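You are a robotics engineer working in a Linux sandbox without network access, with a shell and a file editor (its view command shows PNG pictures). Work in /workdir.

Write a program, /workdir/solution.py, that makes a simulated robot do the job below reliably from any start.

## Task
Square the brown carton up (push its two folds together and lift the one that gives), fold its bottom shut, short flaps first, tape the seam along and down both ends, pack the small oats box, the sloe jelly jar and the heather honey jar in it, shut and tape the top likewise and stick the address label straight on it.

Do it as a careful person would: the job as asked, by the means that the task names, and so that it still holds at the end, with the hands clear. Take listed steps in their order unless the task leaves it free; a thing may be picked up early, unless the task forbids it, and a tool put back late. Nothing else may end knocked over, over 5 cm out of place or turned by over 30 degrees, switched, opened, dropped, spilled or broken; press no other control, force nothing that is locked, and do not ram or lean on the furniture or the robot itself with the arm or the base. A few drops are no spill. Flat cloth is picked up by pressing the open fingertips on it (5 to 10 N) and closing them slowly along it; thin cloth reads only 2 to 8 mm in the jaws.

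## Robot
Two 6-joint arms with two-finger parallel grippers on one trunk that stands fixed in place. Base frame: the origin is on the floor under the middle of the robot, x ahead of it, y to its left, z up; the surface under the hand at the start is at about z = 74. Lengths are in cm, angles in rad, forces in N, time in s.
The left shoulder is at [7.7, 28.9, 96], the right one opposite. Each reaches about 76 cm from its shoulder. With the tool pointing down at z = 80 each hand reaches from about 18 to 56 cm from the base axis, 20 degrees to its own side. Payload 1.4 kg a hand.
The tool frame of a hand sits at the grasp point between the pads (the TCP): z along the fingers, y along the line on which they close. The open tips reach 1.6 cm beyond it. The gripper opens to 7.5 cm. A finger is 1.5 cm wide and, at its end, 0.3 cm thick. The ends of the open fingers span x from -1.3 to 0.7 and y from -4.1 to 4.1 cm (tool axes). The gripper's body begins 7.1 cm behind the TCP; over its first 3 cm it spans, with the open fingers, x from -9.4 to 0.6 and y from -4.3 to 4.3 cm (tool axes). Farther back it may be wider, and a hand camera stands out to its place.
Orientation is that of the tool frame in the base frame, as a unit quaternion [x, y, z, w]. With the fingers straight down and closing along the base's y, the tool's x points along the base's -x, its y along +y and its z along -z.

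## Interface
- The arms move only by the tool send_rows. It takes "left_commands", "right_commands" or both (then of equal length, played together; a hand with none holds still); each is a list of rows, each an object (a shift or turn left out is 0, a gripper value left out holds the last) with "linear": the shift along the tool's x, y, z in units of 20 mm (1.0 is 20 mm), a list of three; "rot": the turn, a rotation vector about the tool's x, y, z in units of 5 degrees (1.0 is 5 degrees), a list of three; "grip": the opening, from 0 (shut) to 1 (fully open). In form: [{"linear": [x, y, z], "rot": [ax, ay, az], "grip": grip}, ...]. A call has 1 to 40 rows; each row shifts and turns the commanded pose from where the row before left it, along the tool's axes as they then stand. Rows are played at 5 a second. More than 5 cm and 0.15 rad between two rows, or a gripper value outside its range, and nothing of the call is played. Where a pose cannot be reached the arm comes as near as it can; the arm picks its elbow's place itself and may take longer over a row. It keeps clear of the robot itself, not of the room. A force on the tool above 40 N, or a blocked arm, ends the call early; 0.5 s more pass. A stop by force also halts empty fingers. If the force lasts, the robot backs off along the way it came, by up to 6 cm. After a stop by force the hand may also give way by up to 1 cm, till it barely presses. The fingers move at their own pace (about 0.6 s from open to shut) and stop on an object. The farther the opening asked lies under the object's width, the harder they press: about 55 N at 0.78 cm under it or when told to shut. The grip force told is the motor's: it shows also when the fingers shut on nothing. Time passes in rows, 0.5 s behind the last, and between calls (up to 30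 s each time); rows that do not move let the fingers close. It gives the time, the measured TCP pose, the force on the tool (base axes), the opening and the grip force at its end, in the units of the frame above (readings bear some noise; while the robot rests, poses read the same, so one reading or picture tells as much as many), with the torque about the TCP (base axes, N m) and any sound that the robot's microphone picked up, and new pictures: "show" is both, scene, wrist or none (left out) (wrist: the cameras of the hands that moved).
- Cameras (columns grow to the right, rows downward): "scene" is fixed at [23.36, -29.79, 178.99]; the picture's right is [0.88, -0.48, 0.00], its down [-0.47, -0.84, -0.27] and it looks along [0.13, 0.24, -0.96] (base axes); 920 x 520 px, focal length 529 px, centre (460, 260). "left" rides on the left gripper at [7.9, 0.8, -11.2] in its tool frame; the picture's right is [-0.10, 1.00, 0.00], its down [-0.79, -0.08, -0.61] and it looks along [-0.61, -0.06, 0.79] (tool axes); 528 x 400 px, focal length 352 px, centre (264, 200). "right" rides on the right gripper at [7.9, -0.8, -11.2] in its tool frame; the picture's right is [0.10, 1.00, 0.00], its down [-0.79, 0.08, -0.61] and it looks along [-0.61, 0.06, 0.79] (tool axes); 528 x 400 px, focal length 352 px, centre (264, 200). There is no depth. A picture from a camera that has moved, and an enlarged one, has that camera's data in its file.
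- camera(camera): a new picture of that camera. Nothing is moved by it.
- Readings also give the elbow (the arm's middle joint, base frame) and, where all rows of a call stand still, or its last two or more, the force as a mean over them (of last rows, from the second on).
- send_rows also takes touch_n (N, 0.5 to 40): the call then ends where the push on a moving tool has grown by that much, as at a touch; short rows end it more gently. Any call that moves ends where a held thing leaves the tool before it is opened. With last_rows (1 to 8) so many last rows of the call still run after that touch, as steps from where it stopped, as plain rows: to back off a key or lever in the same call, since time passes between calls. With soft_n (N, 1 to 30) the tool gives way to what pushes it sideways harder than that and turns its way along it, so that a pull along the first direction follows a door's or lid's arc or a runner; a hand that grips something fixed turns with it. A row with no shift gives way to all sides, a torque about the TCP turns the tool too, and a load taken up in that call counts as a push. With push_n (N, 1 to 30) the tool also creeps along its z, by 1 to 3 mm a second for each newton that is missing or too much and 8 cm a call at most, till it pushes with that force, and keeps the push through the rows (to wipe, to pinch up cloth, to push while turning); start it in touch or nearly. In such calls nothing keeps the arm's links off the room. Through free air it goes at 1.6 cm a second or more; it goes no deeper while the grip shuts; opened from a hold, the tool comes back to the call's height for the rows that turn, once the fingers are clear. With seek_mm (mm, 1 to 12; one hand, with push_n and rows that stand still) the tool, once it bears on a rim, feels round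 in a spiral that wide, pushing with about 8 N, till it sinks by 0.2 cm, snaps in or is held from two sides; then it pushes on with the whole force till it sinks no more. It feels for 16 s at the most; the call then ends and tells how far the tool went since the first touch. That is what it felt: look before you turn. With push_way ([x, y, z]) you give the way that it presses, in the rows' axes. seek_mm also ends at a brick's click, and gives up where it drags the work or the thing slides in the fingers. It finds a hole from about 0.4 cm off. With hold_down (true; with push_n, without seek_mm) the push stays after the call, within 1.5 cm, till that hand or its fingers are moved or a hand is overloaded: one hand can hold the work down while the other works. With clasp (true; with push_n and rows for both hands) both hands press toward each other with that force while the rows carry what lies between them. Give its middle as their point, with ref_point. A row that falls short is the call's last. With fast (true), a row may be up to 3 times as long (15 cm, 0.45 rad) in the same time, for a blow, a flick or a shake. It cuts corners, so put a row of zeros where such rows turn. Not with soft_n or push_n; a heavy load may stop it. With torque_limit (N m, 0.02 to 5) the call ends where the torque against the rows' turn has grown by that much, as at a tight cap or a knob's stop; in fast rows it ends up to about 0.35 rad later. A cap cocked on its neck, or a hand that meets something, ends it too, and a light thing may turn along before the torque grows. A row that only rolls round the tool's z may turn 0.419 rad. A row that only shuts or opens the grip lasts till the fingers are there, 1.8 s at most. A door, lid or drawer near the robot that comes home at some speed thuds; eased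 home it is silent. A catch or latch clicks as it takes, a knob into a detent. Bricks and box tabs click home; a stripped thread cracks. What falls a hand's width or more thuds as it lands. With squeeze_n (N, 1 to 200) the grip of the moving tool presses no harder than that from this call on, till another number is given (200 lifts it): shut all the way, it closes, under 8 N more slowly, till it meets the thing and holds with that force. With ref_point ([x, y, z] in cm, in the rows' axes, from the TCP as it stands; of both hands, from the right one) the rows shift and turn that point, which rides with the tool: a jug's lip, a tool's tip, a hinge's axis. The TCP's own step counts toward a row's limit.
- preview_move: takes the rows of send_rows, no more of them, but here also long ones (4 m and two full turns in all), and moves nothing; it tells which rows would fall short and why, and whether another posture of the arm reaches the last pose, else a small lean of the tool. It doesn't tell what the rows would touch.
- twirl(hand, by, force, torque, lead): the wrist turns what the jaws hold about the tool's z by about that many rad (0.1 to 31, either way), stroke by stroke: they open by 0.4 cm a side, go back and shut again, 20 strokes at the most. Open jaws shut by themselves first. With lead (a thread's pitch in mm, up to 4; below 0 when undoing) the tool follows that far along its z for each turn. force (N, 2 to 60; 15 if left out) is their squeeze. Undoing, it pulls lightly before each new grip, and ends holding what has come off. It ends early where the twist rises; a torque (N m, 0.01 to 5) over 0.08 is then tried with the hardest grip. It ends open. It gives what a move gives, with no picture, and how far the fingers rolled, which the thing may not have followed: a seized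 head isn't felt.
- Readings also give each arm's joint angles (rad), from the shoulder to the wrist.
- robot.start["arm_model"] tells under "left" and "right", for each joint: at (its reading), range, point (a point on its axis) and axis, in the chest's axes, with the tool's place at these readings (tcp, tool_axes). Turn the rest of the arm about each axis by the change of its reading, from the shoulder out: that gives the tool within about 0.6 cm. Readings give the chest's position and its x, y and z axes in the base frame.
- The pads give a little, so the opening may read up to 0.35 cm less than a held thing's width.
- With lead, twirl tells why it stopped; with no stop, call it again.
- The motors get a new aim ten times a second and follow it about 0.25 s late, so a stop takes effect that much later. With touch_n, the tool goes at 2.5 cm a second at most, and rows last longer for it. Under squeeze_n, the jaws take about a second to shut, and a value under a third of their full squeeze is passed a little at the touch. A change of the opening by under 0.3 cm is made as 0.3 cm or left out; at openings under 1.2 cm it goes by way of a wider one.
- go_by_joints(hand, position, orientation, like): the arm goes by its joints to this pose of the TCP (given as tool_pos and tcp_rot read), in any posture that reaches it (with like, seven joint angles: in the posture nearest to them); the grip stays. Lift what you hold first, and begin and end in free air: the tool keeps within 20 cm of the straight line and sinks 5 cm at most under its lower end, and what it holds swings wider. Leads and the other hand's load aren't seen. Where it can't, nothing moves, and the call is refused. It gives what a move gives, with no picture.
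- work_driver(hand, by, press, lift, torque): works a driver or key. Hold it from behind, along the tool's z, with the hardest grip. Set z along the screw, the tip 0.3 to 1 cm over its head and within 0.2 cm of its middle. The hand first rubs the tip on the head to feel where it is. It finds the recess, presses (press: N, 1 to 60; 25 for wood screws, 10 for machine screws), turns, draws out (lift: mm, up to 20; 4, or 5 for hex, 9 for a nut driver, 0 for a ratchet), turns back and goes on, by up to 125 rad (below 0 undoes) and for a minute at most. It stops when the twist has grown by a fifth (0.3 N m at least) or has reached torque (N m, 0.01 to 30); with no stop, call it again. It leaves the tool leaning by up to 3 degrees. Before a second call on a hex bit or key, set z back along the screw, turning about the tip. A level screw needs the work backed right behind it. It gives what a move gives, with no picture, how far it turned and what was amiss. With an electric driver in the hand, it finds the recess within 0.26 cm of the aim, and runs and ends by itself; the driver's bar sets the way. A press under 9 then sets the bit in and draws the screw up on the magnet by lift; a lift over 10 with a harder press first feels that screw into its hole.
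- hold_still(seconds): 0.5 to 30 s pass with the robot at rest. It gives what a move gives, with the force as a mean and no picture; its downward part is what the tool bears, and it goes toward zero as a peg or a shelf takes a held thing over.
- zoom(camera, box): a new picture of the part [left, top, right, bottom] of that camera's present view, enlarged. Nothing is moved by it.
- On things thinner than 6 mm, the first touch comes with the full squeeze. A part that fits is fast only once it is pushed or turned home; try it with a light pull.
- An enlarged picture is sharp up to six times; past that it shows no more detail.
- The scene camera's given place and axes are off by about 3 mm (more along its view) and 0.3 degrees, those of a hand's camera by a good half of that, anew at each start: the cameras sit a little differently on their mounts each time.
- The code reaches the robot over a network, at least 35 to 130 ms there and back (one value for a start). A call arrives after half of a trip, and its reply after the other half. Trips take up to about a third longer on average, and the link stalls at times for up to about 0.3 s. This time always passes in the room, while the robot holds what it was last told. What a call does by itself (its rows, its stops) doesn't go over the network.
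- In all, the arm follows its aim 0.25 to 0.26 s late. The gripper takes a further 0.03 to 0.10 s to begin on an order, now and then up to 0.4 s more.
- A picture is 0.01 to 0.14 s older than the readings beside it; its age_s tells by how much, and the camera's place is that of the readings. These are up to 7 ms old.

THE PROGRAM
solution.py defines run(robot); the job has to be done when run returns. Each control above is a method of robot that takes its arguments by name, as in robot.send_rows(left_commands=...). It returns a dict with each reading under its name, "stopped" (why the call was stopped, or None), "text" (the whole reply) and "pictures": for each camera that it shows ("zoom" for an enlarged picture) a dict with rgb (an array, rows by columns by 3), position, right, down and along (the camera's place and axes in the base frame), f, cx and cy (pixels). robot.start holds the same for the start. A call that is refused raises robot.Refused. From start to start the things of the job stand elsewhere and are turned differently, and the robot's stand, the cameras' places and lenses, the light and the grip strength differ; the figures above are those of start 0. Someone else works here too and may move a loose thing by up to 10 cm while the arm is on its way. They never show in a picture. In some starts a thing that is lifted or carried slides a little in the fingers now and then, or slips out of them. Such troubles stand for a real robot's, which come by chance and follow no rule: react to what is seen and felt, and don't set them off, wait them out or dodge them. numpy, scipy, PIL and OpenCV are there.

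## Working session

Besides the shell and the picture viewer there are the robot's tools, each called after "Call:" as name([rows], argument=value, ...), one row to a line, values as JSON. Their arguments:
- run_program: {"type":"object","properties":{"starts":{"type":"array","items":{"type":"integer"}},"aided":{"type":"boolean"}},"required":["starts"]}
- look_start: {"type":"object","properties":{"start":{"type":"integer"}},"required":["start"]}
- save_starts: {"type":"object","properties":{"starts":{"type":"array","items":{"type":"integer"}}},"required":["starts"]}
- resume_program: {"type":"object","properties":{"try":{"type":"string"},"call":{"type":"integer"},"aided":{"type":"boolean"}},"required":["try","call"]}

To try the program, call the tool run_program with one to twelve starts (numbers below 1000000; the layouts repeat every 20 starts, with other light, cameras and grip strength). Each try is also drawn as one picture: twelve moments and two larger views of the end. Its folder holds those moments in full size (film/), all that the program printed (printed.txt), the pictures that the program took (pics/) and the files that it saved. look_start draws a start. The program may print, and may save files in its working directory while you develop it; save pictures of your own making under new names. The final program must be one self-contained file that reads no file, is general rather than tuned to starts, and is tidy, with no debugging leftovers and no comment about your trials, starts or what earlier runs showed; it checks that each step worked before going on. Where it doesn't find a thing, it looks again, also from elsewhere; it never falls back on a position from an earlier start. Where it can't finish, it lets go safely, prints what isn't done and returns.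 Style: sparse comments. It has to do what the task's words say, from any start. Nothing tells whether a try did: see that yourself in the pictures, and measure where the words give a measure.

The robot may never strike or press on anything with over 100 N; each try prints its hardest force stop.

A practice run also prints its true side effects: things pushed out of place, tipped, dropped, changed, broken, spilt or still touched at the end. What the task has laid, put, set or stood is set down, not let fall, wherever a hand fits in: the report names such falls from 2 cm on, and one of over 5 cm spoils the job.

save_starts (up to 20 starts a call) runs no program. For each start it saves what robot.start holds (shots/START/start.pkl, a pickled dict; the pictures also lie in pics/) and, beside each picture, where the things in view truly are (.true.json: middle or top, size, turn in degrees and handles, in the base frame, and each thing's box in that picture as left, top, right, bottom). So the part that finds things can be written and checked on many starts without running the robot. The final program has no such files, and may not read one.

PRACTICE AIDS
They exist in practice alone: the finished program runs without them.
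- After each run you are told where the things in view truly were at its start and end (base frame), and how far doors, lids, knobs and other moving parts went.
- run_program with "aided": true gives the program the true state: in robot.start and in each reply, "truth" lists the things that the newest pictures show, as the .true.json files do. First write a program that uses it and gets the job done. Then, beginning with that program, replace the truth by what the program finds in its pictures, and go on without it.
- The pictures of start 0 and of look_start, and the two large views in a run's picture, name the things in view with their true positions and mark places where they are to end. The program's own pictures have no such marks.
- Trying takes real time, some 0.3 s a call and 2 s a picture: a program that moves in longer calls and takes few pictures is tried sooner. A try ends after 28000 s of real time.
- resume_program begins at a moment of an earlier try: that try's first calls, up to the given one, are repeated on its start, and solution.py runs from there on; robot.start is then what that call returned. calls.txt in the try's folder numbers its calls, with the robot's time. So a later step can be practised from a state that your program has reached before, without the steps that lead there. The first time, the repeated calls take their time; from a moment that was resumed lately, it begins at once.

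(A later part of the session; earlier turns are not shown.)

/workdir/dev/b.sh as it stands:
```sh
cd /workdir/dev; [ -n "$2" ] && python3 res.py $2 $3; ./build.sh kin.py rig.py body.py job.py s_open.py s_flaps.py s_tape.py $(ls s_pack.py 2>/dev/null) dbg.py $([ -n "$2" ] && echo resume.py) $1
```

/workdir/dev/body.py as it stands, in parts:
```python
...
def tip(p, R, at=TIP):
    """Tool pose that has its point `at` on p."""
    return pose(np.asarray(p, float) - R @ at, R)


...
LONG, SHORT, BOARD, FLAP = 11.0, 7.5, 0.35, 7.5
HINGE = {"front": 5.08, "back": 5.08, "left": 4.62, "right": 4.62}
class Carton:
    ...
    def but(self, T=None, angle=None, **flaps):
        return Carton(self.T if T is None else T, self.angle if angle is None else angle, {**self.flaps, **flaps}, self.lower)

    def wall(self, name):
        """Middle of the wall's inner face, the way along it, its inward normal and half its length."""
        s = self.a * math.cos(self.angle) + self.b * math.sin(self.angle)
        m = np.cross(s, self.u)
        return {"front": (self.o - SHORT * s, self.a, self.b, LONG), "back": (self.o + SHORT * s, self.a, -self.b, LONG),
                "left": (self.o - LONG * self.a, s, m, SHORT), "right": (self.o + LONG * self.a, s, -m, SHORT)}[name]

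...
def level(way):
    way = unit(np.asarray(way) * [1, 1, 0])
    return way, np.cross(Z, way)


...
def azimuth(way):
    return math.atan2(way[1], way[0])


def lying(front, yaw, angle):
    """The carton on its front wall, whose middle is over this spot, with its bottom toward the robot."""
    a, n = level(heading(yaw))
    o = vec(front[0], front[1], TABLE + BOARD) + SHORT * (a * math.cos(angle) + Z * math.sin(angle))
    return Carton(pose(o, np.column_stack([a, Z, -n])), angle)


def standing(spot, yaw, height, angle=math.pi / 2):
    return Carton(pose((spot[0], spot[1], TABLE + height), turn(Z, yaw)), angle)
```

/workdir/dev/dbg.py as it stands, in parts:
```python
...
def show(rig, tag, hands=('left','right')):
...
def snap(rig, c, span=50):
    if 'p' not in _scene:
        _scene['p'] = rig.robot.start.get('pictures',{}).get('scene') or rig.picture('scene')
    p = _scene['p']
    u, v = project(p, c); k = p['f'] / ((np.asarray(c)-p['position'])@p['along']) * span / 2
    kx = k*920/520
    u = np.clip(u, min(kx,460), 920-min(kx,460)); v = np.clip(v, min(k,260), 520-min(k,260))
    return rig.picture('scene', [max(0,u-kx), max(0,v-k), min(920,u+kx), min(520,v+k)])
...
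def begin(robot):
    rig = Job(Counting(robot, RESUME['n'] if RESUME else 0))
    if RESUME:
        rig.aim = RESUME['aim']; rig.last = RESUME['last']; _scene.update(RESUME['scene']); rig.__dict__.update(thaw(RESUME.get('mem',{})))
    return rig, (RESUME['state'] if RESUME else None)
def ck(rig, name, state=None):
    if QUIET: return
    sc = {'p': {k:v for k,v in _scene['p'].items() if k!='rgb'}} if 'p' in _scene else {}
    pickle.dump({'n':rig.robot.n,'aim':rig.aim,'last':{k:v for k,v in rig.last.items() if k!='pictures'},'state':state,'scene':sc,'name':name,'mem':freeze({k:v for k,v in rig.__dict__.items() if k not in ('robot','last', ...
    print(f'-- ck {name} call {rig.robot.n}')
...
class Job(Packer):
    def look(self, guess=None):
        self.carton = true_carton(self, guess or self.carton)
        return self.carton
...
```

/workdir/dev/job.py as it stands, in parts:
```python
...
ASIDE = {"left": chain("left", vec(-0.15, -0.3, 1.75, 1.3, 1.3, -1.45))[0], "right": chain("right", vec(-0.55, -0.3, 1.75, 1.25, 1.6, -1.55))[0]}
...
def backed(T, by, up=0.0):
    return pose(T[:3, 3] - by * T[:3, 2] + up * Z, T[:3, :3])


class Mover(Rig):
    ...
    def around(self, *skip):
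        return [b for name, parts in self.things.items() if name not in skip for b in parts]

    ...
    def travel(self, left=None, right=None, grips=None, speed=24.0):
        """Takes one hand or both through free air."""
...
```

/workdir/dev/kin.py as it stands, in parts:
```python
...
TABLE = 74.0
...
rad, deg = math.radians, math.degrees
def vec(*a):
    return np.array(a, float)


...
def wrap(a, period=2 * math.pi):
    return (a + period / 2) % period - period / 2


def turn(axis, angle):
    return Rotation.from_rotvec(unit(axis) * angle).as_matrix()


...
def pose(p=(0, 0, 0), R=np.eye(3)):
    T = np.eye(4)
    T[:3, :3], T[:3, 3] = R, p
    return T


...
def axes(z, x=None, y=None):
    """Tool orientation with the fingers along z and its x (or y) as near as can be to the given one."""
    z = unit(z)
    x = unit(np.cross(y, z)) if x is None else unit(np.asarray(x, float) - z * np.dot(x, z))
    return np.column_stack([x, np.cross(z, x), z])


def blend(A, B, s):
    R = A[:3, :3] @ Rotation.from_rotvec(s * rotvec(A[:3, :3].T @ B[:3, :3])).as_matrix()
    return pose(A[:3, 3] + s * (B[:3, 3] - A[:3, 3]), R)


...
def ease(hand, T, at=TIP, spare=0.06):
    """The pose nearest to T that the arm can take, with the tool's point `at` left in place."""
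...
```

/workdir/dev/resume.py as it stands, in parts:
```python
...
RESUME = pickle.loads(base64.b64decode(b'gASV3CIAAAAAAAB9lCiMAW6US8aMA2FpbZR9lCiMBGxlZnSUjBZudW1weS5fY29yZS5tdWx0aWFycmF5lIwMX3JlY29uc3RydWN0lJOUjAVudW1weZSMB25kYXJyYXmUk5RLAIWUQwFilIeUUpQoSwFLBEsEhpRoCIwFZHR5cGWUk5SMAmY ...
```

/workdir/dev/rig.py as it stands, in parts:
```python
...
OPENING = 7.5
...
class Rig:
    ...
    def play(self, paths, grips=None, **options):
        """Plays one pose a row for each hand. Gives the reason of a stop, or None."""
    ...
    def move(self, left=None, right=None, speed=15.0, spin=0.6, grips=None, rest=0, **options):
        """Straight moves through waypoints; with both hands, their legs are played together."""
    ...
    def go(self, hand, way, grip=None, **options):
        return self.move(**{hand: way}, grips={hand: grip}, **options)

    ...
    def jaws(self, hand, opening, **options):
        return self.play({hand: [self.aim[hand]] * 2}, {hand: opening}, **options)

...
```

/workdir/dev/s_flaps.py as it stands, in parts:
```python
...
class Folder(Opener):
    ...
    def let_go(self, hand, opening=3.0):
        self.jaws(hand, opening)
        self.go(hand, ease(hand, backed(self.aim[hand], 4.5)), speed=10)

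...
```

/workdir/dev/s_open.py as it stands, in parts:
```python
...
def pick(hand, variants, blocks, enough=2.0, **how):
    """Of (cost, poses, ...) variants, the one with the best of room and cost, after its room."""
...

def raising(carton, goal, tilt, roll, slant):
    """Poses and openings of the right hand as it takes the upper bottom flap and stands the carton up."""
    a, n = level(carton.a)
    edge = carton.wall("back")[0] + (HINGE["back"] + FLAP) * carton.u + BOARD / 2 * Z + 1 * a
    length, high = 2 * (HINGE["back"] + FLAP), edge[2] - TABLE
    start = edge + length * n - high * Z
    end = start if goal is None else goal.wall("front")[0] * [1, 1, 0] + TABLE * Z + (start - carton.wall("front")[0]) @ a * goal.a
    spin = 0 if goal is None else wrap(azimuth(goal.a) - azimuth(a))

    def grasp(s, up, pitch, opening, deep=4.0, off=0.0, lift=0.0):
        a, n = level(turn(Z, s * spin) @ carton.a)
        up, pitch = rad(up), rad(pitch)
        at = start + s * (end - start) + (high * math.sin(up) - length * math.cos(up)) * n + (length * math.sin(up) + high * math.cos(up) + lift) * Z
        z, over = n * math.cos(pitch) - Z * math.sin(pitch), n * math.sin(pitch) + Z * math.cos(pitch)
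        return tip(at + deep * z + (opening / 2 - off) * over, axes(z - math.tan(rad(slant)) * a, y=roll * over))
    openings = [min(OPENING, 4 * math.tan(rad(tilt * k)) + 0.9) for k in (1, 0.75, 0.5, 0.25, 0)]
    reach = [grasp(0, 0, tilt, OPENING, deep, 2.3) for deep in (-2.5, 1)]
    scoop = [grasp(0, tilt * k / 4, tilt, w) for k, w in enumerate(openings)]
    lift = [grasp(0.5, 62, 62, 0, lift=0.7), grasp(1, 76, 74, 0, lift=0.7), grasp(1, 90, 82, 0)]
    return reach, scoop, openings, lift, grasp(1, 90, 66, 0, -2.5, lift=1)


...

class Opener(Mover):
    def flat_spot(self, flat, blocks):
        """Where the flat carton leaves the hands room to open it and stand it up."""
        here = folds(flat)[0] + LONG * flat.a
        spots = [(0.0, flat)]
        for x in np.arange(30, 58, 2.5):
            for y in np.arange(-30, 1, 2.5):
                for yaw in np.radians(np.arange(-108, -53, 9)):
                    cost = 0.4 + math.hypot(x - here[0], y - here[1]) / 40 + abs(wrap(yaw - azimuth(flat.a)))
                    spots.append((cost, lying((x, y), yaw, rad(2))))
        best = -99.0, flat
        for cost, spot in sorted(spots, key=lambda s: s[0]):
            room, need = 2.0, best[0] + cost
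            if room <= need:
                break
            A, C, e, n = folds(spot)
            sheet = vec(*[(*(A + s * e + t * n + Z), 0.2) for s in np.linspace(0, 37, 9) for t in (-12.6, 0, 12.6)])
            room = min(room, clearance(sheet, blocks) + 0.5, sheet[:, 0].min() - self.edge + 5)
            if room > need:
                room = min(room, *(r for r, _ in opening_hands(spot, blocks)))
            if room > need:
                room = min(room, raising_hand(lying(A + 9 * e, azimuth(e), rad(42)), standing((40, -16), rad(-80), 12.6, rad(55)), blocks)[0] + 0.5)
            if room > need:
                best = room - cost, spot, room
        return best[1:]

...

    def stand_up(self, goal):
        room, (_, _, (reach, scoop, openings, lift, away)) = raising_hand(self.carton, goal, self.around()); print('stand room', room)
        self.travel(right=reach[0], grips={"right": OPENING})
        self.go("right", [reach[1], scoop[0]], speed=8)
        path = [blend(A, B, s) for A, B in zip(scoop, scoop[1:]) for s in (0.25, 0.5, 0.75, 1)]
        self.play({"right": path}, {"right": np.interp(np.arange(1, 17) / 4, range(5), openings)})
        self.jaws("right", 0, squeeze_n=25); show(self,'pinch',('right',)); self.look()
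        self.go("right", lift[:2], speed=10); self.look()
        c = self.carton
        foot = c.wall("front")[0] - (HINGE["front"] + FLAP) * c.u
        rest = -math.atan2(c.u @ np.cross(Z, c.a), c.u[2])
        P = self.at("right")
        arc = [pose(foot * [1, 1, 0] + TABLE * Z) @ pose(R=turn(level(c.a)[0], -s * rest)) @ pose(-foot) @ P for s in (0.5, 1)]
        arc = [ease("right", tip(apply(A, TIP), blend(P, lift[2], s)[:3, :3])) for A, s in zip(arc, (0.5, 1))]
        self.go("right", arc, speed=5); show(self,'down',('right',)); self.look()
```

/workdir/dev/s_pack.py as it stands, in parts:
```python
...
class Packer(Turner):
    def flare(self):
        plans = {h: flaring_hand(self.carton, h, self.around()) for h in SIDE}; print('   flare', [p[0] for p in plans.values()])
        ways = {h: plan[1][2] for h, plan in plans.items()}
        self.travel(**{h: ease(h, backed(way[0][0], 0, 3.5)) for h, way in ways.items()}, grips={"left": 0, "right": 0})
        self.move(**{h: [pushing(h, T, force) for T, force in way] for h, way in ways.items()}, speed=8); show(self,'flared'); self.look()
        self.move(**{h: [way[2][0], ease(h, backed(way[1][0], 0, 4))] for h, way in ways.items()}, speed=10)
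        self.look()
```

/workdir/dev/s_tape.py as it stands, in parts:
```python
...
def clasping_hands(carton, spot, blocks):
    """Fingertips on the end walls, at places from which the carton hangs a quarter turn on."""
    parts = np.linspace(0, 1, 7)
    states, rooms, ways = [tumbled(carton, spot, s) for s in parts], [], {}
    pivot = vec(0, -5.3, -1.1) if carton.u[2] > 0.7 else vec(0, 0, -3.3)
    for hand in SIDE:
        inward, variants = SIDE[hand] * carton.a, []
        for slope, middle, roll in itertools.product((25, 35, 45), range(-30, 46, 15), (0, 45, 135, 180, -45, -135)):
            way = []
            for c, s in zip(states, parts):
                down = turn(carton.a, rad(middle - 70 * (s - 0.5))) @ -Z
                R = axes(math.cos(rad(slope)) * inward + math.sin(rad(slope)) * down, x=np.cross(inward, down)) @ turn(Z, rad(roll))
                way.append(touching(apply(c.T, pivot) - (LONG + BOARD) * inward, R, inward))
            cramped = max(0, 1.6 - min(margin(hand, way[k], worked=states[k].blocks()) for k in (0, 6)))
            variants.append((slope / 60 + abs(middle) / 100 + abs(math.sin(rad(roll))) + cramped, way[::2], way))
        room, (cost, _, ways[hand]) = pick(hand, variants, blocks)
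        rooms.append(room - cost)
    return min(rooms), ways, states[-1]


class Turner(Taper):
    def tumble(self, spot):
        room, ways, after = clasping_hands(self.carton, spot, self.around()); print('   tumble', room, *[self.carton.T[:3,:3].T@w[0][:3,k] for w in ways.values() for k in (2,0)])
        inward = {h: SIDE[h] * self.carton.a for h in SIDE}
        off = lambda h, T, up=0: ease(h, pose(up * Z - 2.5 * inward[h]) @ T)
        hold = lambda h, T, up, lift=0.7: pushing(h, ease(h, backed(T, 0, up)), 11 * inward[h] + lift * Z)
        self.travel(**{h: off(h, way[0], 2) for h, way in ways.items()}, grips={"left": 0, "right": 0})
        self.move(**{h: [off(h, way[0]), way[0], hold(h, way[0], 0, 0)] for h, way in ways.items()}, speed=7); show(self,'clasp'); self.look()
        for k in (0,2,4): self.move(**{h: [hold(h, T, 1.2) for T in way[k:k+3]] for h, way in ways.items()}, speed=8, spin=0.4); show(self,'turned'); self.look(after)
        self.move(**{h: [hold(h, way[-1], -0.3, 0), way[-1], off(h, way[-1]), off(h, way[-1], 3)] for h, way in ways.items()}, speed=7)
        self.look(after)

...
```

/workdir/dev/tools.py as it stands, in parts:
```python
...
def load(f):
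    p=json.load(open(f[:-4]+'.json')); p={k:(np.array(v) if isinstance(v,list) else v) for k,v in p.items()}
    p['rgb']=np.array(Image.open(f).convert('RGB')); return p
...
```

View /workdir/pics/z.jpg

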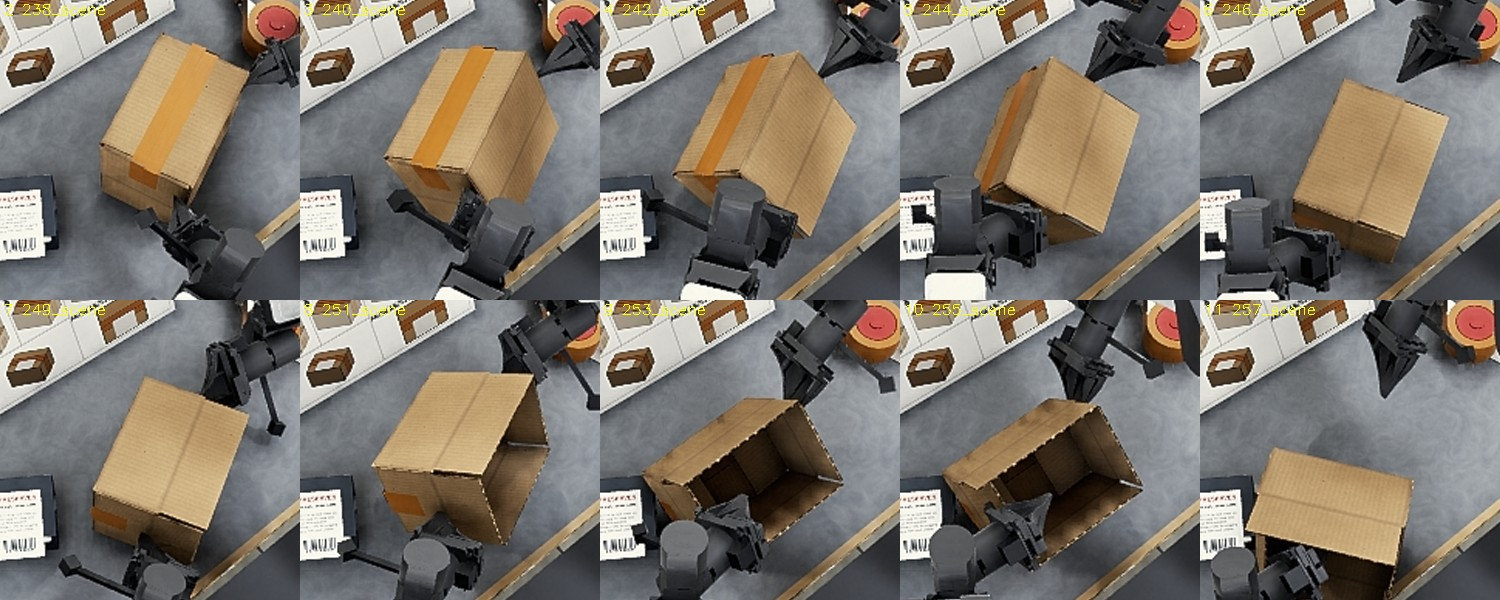

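```bash
cd /workdir/dev; python3 - <<'EOF'
s=open('s_open.py').read()
a=s.index('def raising('); b=s.index('class Opener')
s=s[:a]+'''def raising(carton, goal, foot, tilt, roll, slant):
    """Poses and openings of the right hand as it takes the upper flap and stands the carton up on its far end."""
    a, n = level(carton.a)
    edge = carton.wall("back")[0] + (HINGE["back"] + FLAP) * carton.u + BOARD / 2 * Z + 1 * a
    length, high = HINGE["back"] + FLAP + foot, edge[2] - TABLE
    start = edge + length * n - high * Z
    end = goal.wall("front")[0] * [1, 1, 0] + TABLE * Z + (start - carton.wall("front")[0]) @ a * goal.a
    spin, peak = wrap(azimuth(goal.a) - azimuth(a)), deg(math.atan2(length - 4, high))

    def grasp(s, up, pitch, opening, deep=4.0, off=0.0, lift=0.0):
        a, n = level(turn(Z, s * spin) @ carton.a)
        up, pitch = rad(up), rad(pitch)
        at = start + s * (end - start) + (high * math.sin(up) - length * math.cos(up)) * n + (length * math.sin(up) + high * math.cos(up) + lift) * Z
        z, over = n * math.cos(pitch) - Z * math.sin(pitch), n * math.sin(pitch) + Z * math.cos(pitch)
        return tip(at + deep * z + (opening / 2 - off) * over, axes(z - math.tan(rad(slant)) * a, y=roll * over))
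    openings = [min(OPENING, 4 * math.tan(rad(tilt * k)) + 0.9) for k in (1, 0.75, 0.5, 0.25, 0)]
    reach = [grasp(0, 0, tilt, OPENING, deep, 2.3) for deep in (-2.5, 1)]
    scoop = [grasp(0, tilt * k / 4, tilt, w) for k, w in enumerate(openings)]
    peak = max(peak, tilt + 2)
    lift = [grasp(0.1, peak, peak, 0, lift=1), grasp(1, peak, peak, 0, lift=1), grasp(1, peak + 4, peak + 2, 0, lift=-0.5),
            grasp(1, 76, 70, 0, lift=-0.5), grasp(1, 90, 80, 0, lift=-0.3)]
    return reach, scoop, openings, lift


def raising_hand(carton, goal, foot, blocks):
    variants = []
    for tilt, roll, slant in itertools.product((45, 55), (1, -1), (0, 20, -20)):
        plan = raising(carton, goal, foot, tilt, roll, slant)
        variants.append(((tilt - 45) / 30 + abs(slant) / 60, plan[0] + plan[1][::4] + plan[3][:2], plan))
    return pick("right", variants, blocks, opening=6.0)


'''+s[b:]
s=s.replace("standing((40, -16), rad(-80), 12.6, rad(55)), blocks)","standing((40, -16), rad(-80), 12.6, rad(55)), 12.6, blocks)")
a=s.index('    def stand_up')
s=s[:a]+'''    def stand_up(self, goal):
        room, (_, _, (reach, scoop, openings, lift)) = raising_hand(self.carton, goal, goal.o[2] - TABLE, self.around()); print('stand room', room)
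        self.travel(right=reach[0], grips={"right": OPENING})
        self.go("right", [reach[1], scoop[0]], speed=8)
        path = [blend(A, B, s) for A, B in zip(scoop, scoop[1:]) for s in (0.25, 0.5, 0.75, 1)]
        self.play({"right": path}, {"right": np.interp(np.arange(1, 17) / 4, range(5), openings)})
        self.jaws("right", 0, squeeze_n=25); show(self,'pinch',('right',)); self.look(self.carton.but(self.carton.T@pose(R=turn(X,-0.7))))
        self.go("right", [ease("right", T) for T in lift], speed=8); show(self,'down',('right',)); self.look(goal)
'''
open('s_open.py','w').write(s)
s=open('s_tape.py').read()
s=s.replace("pivot = vec(0, -5.3, -1.1) if carton.u[2] > 0.7 else vec(0, 0, -3.3)","pivot = vec(0, -5.2, -2.0)")
s=s.replace("range(-30, 46, 15), (0, 45","range(-30, 16, 15), (0, 45").replace("middle - 70 * (s - 0.5)","middle - 50 * (s - 0.5)")
s=s.replace("for k in (0,2,4): self.move(**{h: [hold(h, T, 1.2) for T in way[k:k+3]]","self.move(**{h: [hold(h, T, 1.0) for T in way]")
s=s.replace("hold(h, way[-1], -0.3, 0), way[-1], off","hold(h, way[-1], -1.2, 0), backed(way[-1], 0, -0.5), off")
open('s_tape.py','w').write(s)
EOF
cat > e24.py <<'EOF'
def run(robot):
    rig, st = begin(robot); at = RESUME['name']
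    if at=='taped':
        rig.look(); rig.spin((38,-13),rad(-75)-azimuth(rig.carton.a)); rig.carton.lower = dict.fromkeys(HINGE,0.0)
        rig.tumble((38,-13)); ck(rig,'side')
        if rig.carton.o[2]>84: return
        at='side'
    if at=='side':
        c=rig.carton; rig.look(lying(c.o,azimuth(c.a),rad(90)))
        goal=standing((38,-13),rad(-75),5.45); rig.stand_up(goal); rig.let_go('right',5); rig.look(goal)
        ck(rig,'upright'); at='upright'
        if rig.carton.o[2]>80: return
    if at=='upright':
        rig.flare(); ck(rig,'flared'); rig.travel(**ASIDE); snap(rig,rig.carton.o,40)
EOF
./b.sh e24.py 68 taped
```

```text
068_start27 call 198
built
```

Call:
resume_program(try="068_start27", call=198, aided=true)

```text
start 27: the program ran to its end; ended at 411 s after 30 calls; force stops 0; side effects: none; picture: runs/074_start27/film.png
truly, at the start (base frame, cm): brown carton middle [38.3, -16.7, 74.2], turned -110.0 degrees; small oats box middle [46.3, 27.3, 75.8], turned 80.0 degrees; brown carton inside top [34.1, -15.2, 81.8], turned -110.0 degrees; sloe jelly jar middle [28.2, 15.1, 77.1], turned -118.0 degrees; heather honey jar middle [23.0, 27.1, 77.1], turned 69.0 degrees; address label middle [45.1, 9.6, 81.5], turned -124.0 degrees; brown carton left bottom flap middle [31.5, -10.5, 74.8], turned to 0.0 degrees (shut 90.0, open 0.0); brown carton front bottom flap middle [29.9, -13.7, 74.2], turned to 0.0 degrees (shut 90.0, open 0.0); brown carton left wall middle [39.5, -13.4, 74.8], turned to 2.0 degrees (shut 90.0, open 0.0); brown carton back bottom flap middle [24.8, -27.8, 75.1], turned to 0.0 degrees (shut 90.0, open 0.0); brown carton left top flap middle [47.5, -16.3, 74.8], turned to 0.0 degrees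 (shut 90.0, open 0.0); brown carton back wall middle [33.2, -30.8, 75.1], turned to 178.0 degrees (shut 90.0, open 0.0); brown carton front top flap middle [46.6, -19.7, 74.2], turned to 0.0 degrees (shut 90.0, open 0.0); label feeder middle [47.3, 8.1, 77.7], turned -124.0 degrees; brown carton back top flap middle [41.6, -33.8, 75.1], turned to 0.0 degrees (shut 90.0, open 0.0)
truly, at the end (base frame, cm): brown carton middle [32.4, -13.9, 79.2], turned 104.0 degrees; small oats box middle [46.3, 27.3, 75.8], turned 80.0 degrees; brown carton inside top [39.9, -12.1, 74.8], turned 104.0 degrees; sloe jelly jar middle [28.2, 15.1, 77.1], turned -118.0 degrees; heather honey jar middle [23.0, 27.1, 77.1], turned 69.0 degrees; address label middle [45.1, 9.6, 81.5], turned -124.0 degrees; brown carton left top flap middle [43.0, -24.6, 87.2], turned to -29.9 degrees (shut 90.0, open 0.0); red tape gun middle [44.1, -54.0, 76.9], turned 23.0 degrees; brown carton right top flap middle [36.8, 0.5, 87.4], turned to -25.2 degrees (shut 90.0, open 0.0); brown carton front top flap middle [32.5, -13.9, 88.1], turned to 1.2 degrees (shut 90.0, open 0.0); label feeder middle [47.3, 8.1, 77.7], turned -124.0 degrees; brown carton left wall middle [42.5, -22.8, 79.2], turned to 87.9 degrees (shut 90.0, open 0.0)
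truly, parts that move: brown carton left bottom flap turns from 90 (shut) to 0 (open) degrees: 0 at the start, 0 to 91.6 on the way, 90.7 at the end; brown carton front bottom flap turns from 90 (shut) to 0 (open) degrees: 0 at the start, 0 to 90.4 on the way, 90.3 at the end; brown carton left wall turns from 90 (shut) to 0 (open) degrees: 2 at the start, 2 to 87.9 on the way, 87.9 at the end; brown carton back bottom flap turns from 90 (shut) to 0 (open) degrees: 0 at the start, 0 to 90.5 on the way, 90.4 at the end; brown carton left top flap turns from 90 (shut) to 0 (open) degrees: 0 at the start, -62.2 to 0 on the way, -29.9 at the end; brown carton back wall turns from 90 (shut) to 0 (open) degrees: 178 at the start, 92.1 to 178 on the way, 92.1 at the end; brown carton front top flap turns from 90 (shut) to 0 (open) degrees: 0 at the start, 0 to 1.7 on the way, 1.2 at the end; brown carton back top flap turns from 90 (shut) to 0 (open) degrees: 0 at the start, 0 to 16 on the way, 2.6 at the end
   o[ 41.5 -19.4  86.6] yaw114  th88.0 fB=90 kB=90 lB=92
   spin 1.8
   o[ 39.  -13.2  86.6] yaw103  th87.9 fB=90 kB=90 lB=92 rB=95
   tumble 0.7124508681523619 [ 0.91  0.07 -0.42] [-0.    0.98  0.17] [-0.71  0.46 -0.54] [ 0.   -0.77 -0.64]
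[366.1] clasp | l [30.8 -2.1 86.6] e[-0.2  2.5 -2.8] r8.2 F[-4  9  2] w0.00 | r [ 35.6 -26.3  85.6] e[ 2.4 -2.8 -1.2] r9.6 F[ 2 -7  0] w0.00 // stops so far: 1
   o[ 38.6 -13.2  86.6] yaw105  th88.0 fB=90 kB=90 lB=92 rB=95
[370.1] turned | l [33.4 -0.8 89.1] e[-1.1  2.1 -2.8] r8.4 F[-3 11  0] w0.00 | r [ 39.1 -25.   90.4] e[ 0.7 -2.7 -0.4] r6.8 F[ 2 -9  2] w0.00 // stops so far: 1
   o[ 35.3 -13.2  83.8] yaw101 [-0.84 -0.19  0.51] th87.9 fB=90 kB=90 rB=94
   o[ 30.7 -15.   81.9] yaw99 [-0.99 -0.16 -0.  ] th87.9 fB=90 kB=90 rB=94
-- ck side call 210
   o[ 30.7 -15.   81.9] yaw99 [-0.99 -0.16 -0.  ] th87.9 fB=90 kB=90 rB=94
stand room 1.056089527912916
[385.4] pinch | r [ 40.2 -14.5  96.2] e[-0.1 -0.   0.2] r0.7 F[-1 -1  0] w0.29 // stops so far: 1
   o[ 40.6 -13.7  82.6] yaw99 [-0.56 -0.09  0.82] th88.0 fB=90 kB=90 rB=93 kT=4
[389.1] down | r [ 47.1 -11.1  91.1] e[0.7 0.3 1.7] r3.6 F[-3 -4  3] w0.32 // stops so far: 1
   o[ 41.4 -12.   79.3] yaw104  th88.0 kB=90 lB=91 rB=93 kT=16
   o[ 40.  -12.3  79.3] yaw105  th88.0 kB=90 rB=93
-- ck upright call 221
   flare [2.0, 2.0]
[405.4] flared | l [32.4  2.1 88.1] e[ 0.8 -2.5  1.7] r7.8 F[ 0 -4  4] w0.00 | r [ 41.8 -28.5  88.5] e[-0.2  0.7  1.4] r1.7 F[-2  2  3] w0.00 // stops so far: 1
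   o[ 39.8 -11.8  79.3] yaw104  th88.0 fB=90 lB=91 rB=93 lT=-62 rT=-54
   o[ 39.8 -11.9  79.3] yaw104  th88.0 fB=90 lB=91 rB=92 lT=-30 rT=-25
-- ck flared call 226
```

```bash
cd /workdir/dev; cat lay.py; cat tools.py; python3 - <<'EOF'
import json,numpy as np
for s in range(20):
    T={}
    for c in ['scene','left','right']:
        for t in json.load(open(f'/workdir/shots/{s}/pics/000_{c}.true.json'))['things']: T[t['name']]=t
    f=lambda n:('(%.0f,%.0f,%.0f)'%(*T[n]['centre'][:2],T[n]['yaw'])) if n in T else '-'
    print(s,'oats',f('small oats box'),'sloe',f('sloe jelly jar'),'honey',f('heather honey jar'),'feed',f('label feeder'),'leaf',f('carton leaflet'),'gun',f('red tape gun'),'cart',f('brown carton'))
EOF
```

```text
exec(open('/workdir/dev/tools.py').read())
import pickle
def survey(s):
    d=glob.glob(f'/workdir/runs/01[45]_start{s}')[0]
    T={}
    for c in ['scene','left','right']:
        for t in json.load(open(f'/workdir/shots/{s}/pics/000_{c}.true.json'))['things']: T[t['name']]=t
    for l in pickle.load(open(d+'/log.pkl','rb')):
        for t in l['truth']: T[t['name']]=t
    P={c:load(sorted(glob.glob(d+f'/pics/*_{c}.png'))[-1]) for c in ('scene','left','right')}
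    return T,P
if __name__=='__main__':
    ims=[]
    for s in range(20):
        T,P=survey(s)
        F=pose((0,0,74),np.column_stack([-Y,X,Z]))
        im=ortho(P['scene'],F,(-45,85),(0,90),k=3.4,grid=10)
        cv2.putText(im,str(s),(5,40),0,1,(255,0,0),2)
        ims.append(im)
        g=T.get('red tape gun'); l=T.get('carton leaflet')
        print(s,'gun',g and (g['handles'][0][:2],g['yaw']),'leaf',l and (l['centre'][:2],l['yaw']))
    save(np.vstack([np.hstack(ims[i:i+4]) for i in range(0,20,4)]))
import json, glob, os, sys
exec(open('/workdir/dev/kin.py').read()+open('/workdir/dev/rig.py').read())
from PIL import Image
np.set_printoptions(precision=2, suppress=True, linewidth=160)
def load(f):
    p=json.load(open(f[:-4]+'.json')); p={k:(np.array(v) if isinstance(v,list) else v) for k,v in p.items()}
    p['rgb']=np.array(Image.open(f).convert('RGB')); return p
def latest():
    return sorted(glob.glob('/workdir/runs/*'),key=lambda s:int(os.path.basename(s).split('_')[0]))[-1]
def ortho(p,T,ur,vr,k=20,grid=2):
    us=np.arange(ur[0],ur[1],1/k); vs=np.arange(vr[1],vr[0],-1/k)
    U,V=np.meshgrid(us,vs)
    uv=project(p,apply(T,np.stack([U,V,0*U],-1))).astype(np.float32)-0.5
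    im=cv2.remap(p['rgb'],uv[...,0],uv[...,1],cv2.INTER_CUBIC)
    if grid:
        o=im.copy()
        for u in np.arange(math.ceil(ur[0]/grid)*grid,ur[1],grid):
            x=int(round((u-ur[0])*k)); cv2.line(o,(x,0),(x,o.shape[0]),(0,255,0),1); cv2.putText(im,f'{u:g}',(x+2,12),0,0.4,(255,255,0));cv2.putText(o,f'{u:g}',(x+2,12),0,0.4,(255,255,0))
        for v in np.arange(math.ceil(vr[0]/grid)*grid,vr[1],grid):
            y=int(round((vr[1]-v)*k)); cv2.line(o,(0,y),(o.shape[1],y),(0,255,0),1); cv2.putText(im,f'{v:g}',(2,y-2),0,0.4,(255,255,0));cv2.putText(o,f'{v:g}',(2,y-2),0,0.4,(255,255,0))
        im=cv2.addWeighted(im,0.7,o,0.3,0)
    return im
def save(im,name='z'):
    Image.fromarray(im).save(f'/workdir/pics/{name}.jpg',quality=90)
0 oats (27,16,49) sloe (30,4,36) honey (37,24,-93) feed (53,17,-59) leaf - gun - cart (40,-17,-102)
1 oats (34,-3,89) sloe (27,19,145) honey (26,10,-51) feed (47,2,-84) leaf (72,-32,-77) gun - cart (40,-21,-64)
2 oats (29,32,-26) sloe (22,13,87) honey (36,7,-150) feed (47,20,-109) leaf (67,-14,-94) gun - cart (35,-14,-87)
3 oats (36,31,81) sloe (40,8,-162) honey (54,11,-24) feed (49,24,-107) leaf - gun - cart (42,-11,-82)
4 oats (22,12,-65) sloe (34,2,156) honey (21,-6,-68) feed (51,9,-104) leaf (68,-24,-76) gun - cart (38,-23,-79)
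5 oats (33,-0,-38) sloe (21,7,-121) honey (34,18,-169) feed - leaf (64,-32,-90) gun (40,-64,15) cart (26,-29,-81)
6 oats (40,28,75) sloe (32,11,141) honey (24,16,-40) feed (57,17,-126) leaf - gun - cart (29,-5,-91)
7 oats (46,27,80) sloe (28,15,-118) honey (23,27,69) feed (47,8,-124) leaf - gun - cart (38,-17,-110)
8 oats (50,-3,52) sloe (31,8,-130) honey (44,8,-165) feed (62,14,-55) leaf - gun - cart (43,-22,-76)
9 oats (35,12,74) sloe (30,-2,-122) honey (41,0,-61) feed (58,7,-96) leaf - gun (48,-62,31) cart (44,-22,-68)
10 oats (37,13,154) sloe (27,-3,-102) honey (26,8,-49) feed (54,-3,-71) leaf (63,-34,-92) gun - cart (38,-30,-116)
11 oats (42,28,144) sloe (34,13,-140) honey (44,18,138) feed (59,24,-103) leaf - gun (44,-41,12) cart (35,-8,-86)
12 oats (71,4,-80) sloe (41,7,58) honey (42,19,121) feed - leaf - gun - cart (49,-14,-58)
13 oats (34,13,-134) sloe (42,0,-162) honey (57,4,83) feed (53,17,-91) leaf (74,-27,-85) gun - cart -
14 oats (58,0,-177) sloe (54,18,177) honey (47,8,-158) feed (65,13,-90) leaf - gun - cart (52,-16,-90)
15 oats (52,11,-113) sloe (37,-4,-154) honey (56,-8,-164) feed - leaf - gun - cart (51,-26,-74)
16 oats (58,-2,45) sloe (41,16,-86) honey (49,9,41) feed - leaf - gun - cart (50,-22,-79)
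17 oats (37,12,163) sloe (54,-8,66) honey (40,2,-54) feed - leaf - gun (45,-68,10) cart -
18 oats (36,14,-87) sloe (28,10,-88) honey (26,24,91) feed (54,18,-62) leaf (69,-29,-89) gun - cart (36,-14,-90)
19 oats (55,-6,-6) sloe (33,0,-14) honey (39,10,-95) feed - leaf - gun - cart (53,-24,-88)
```

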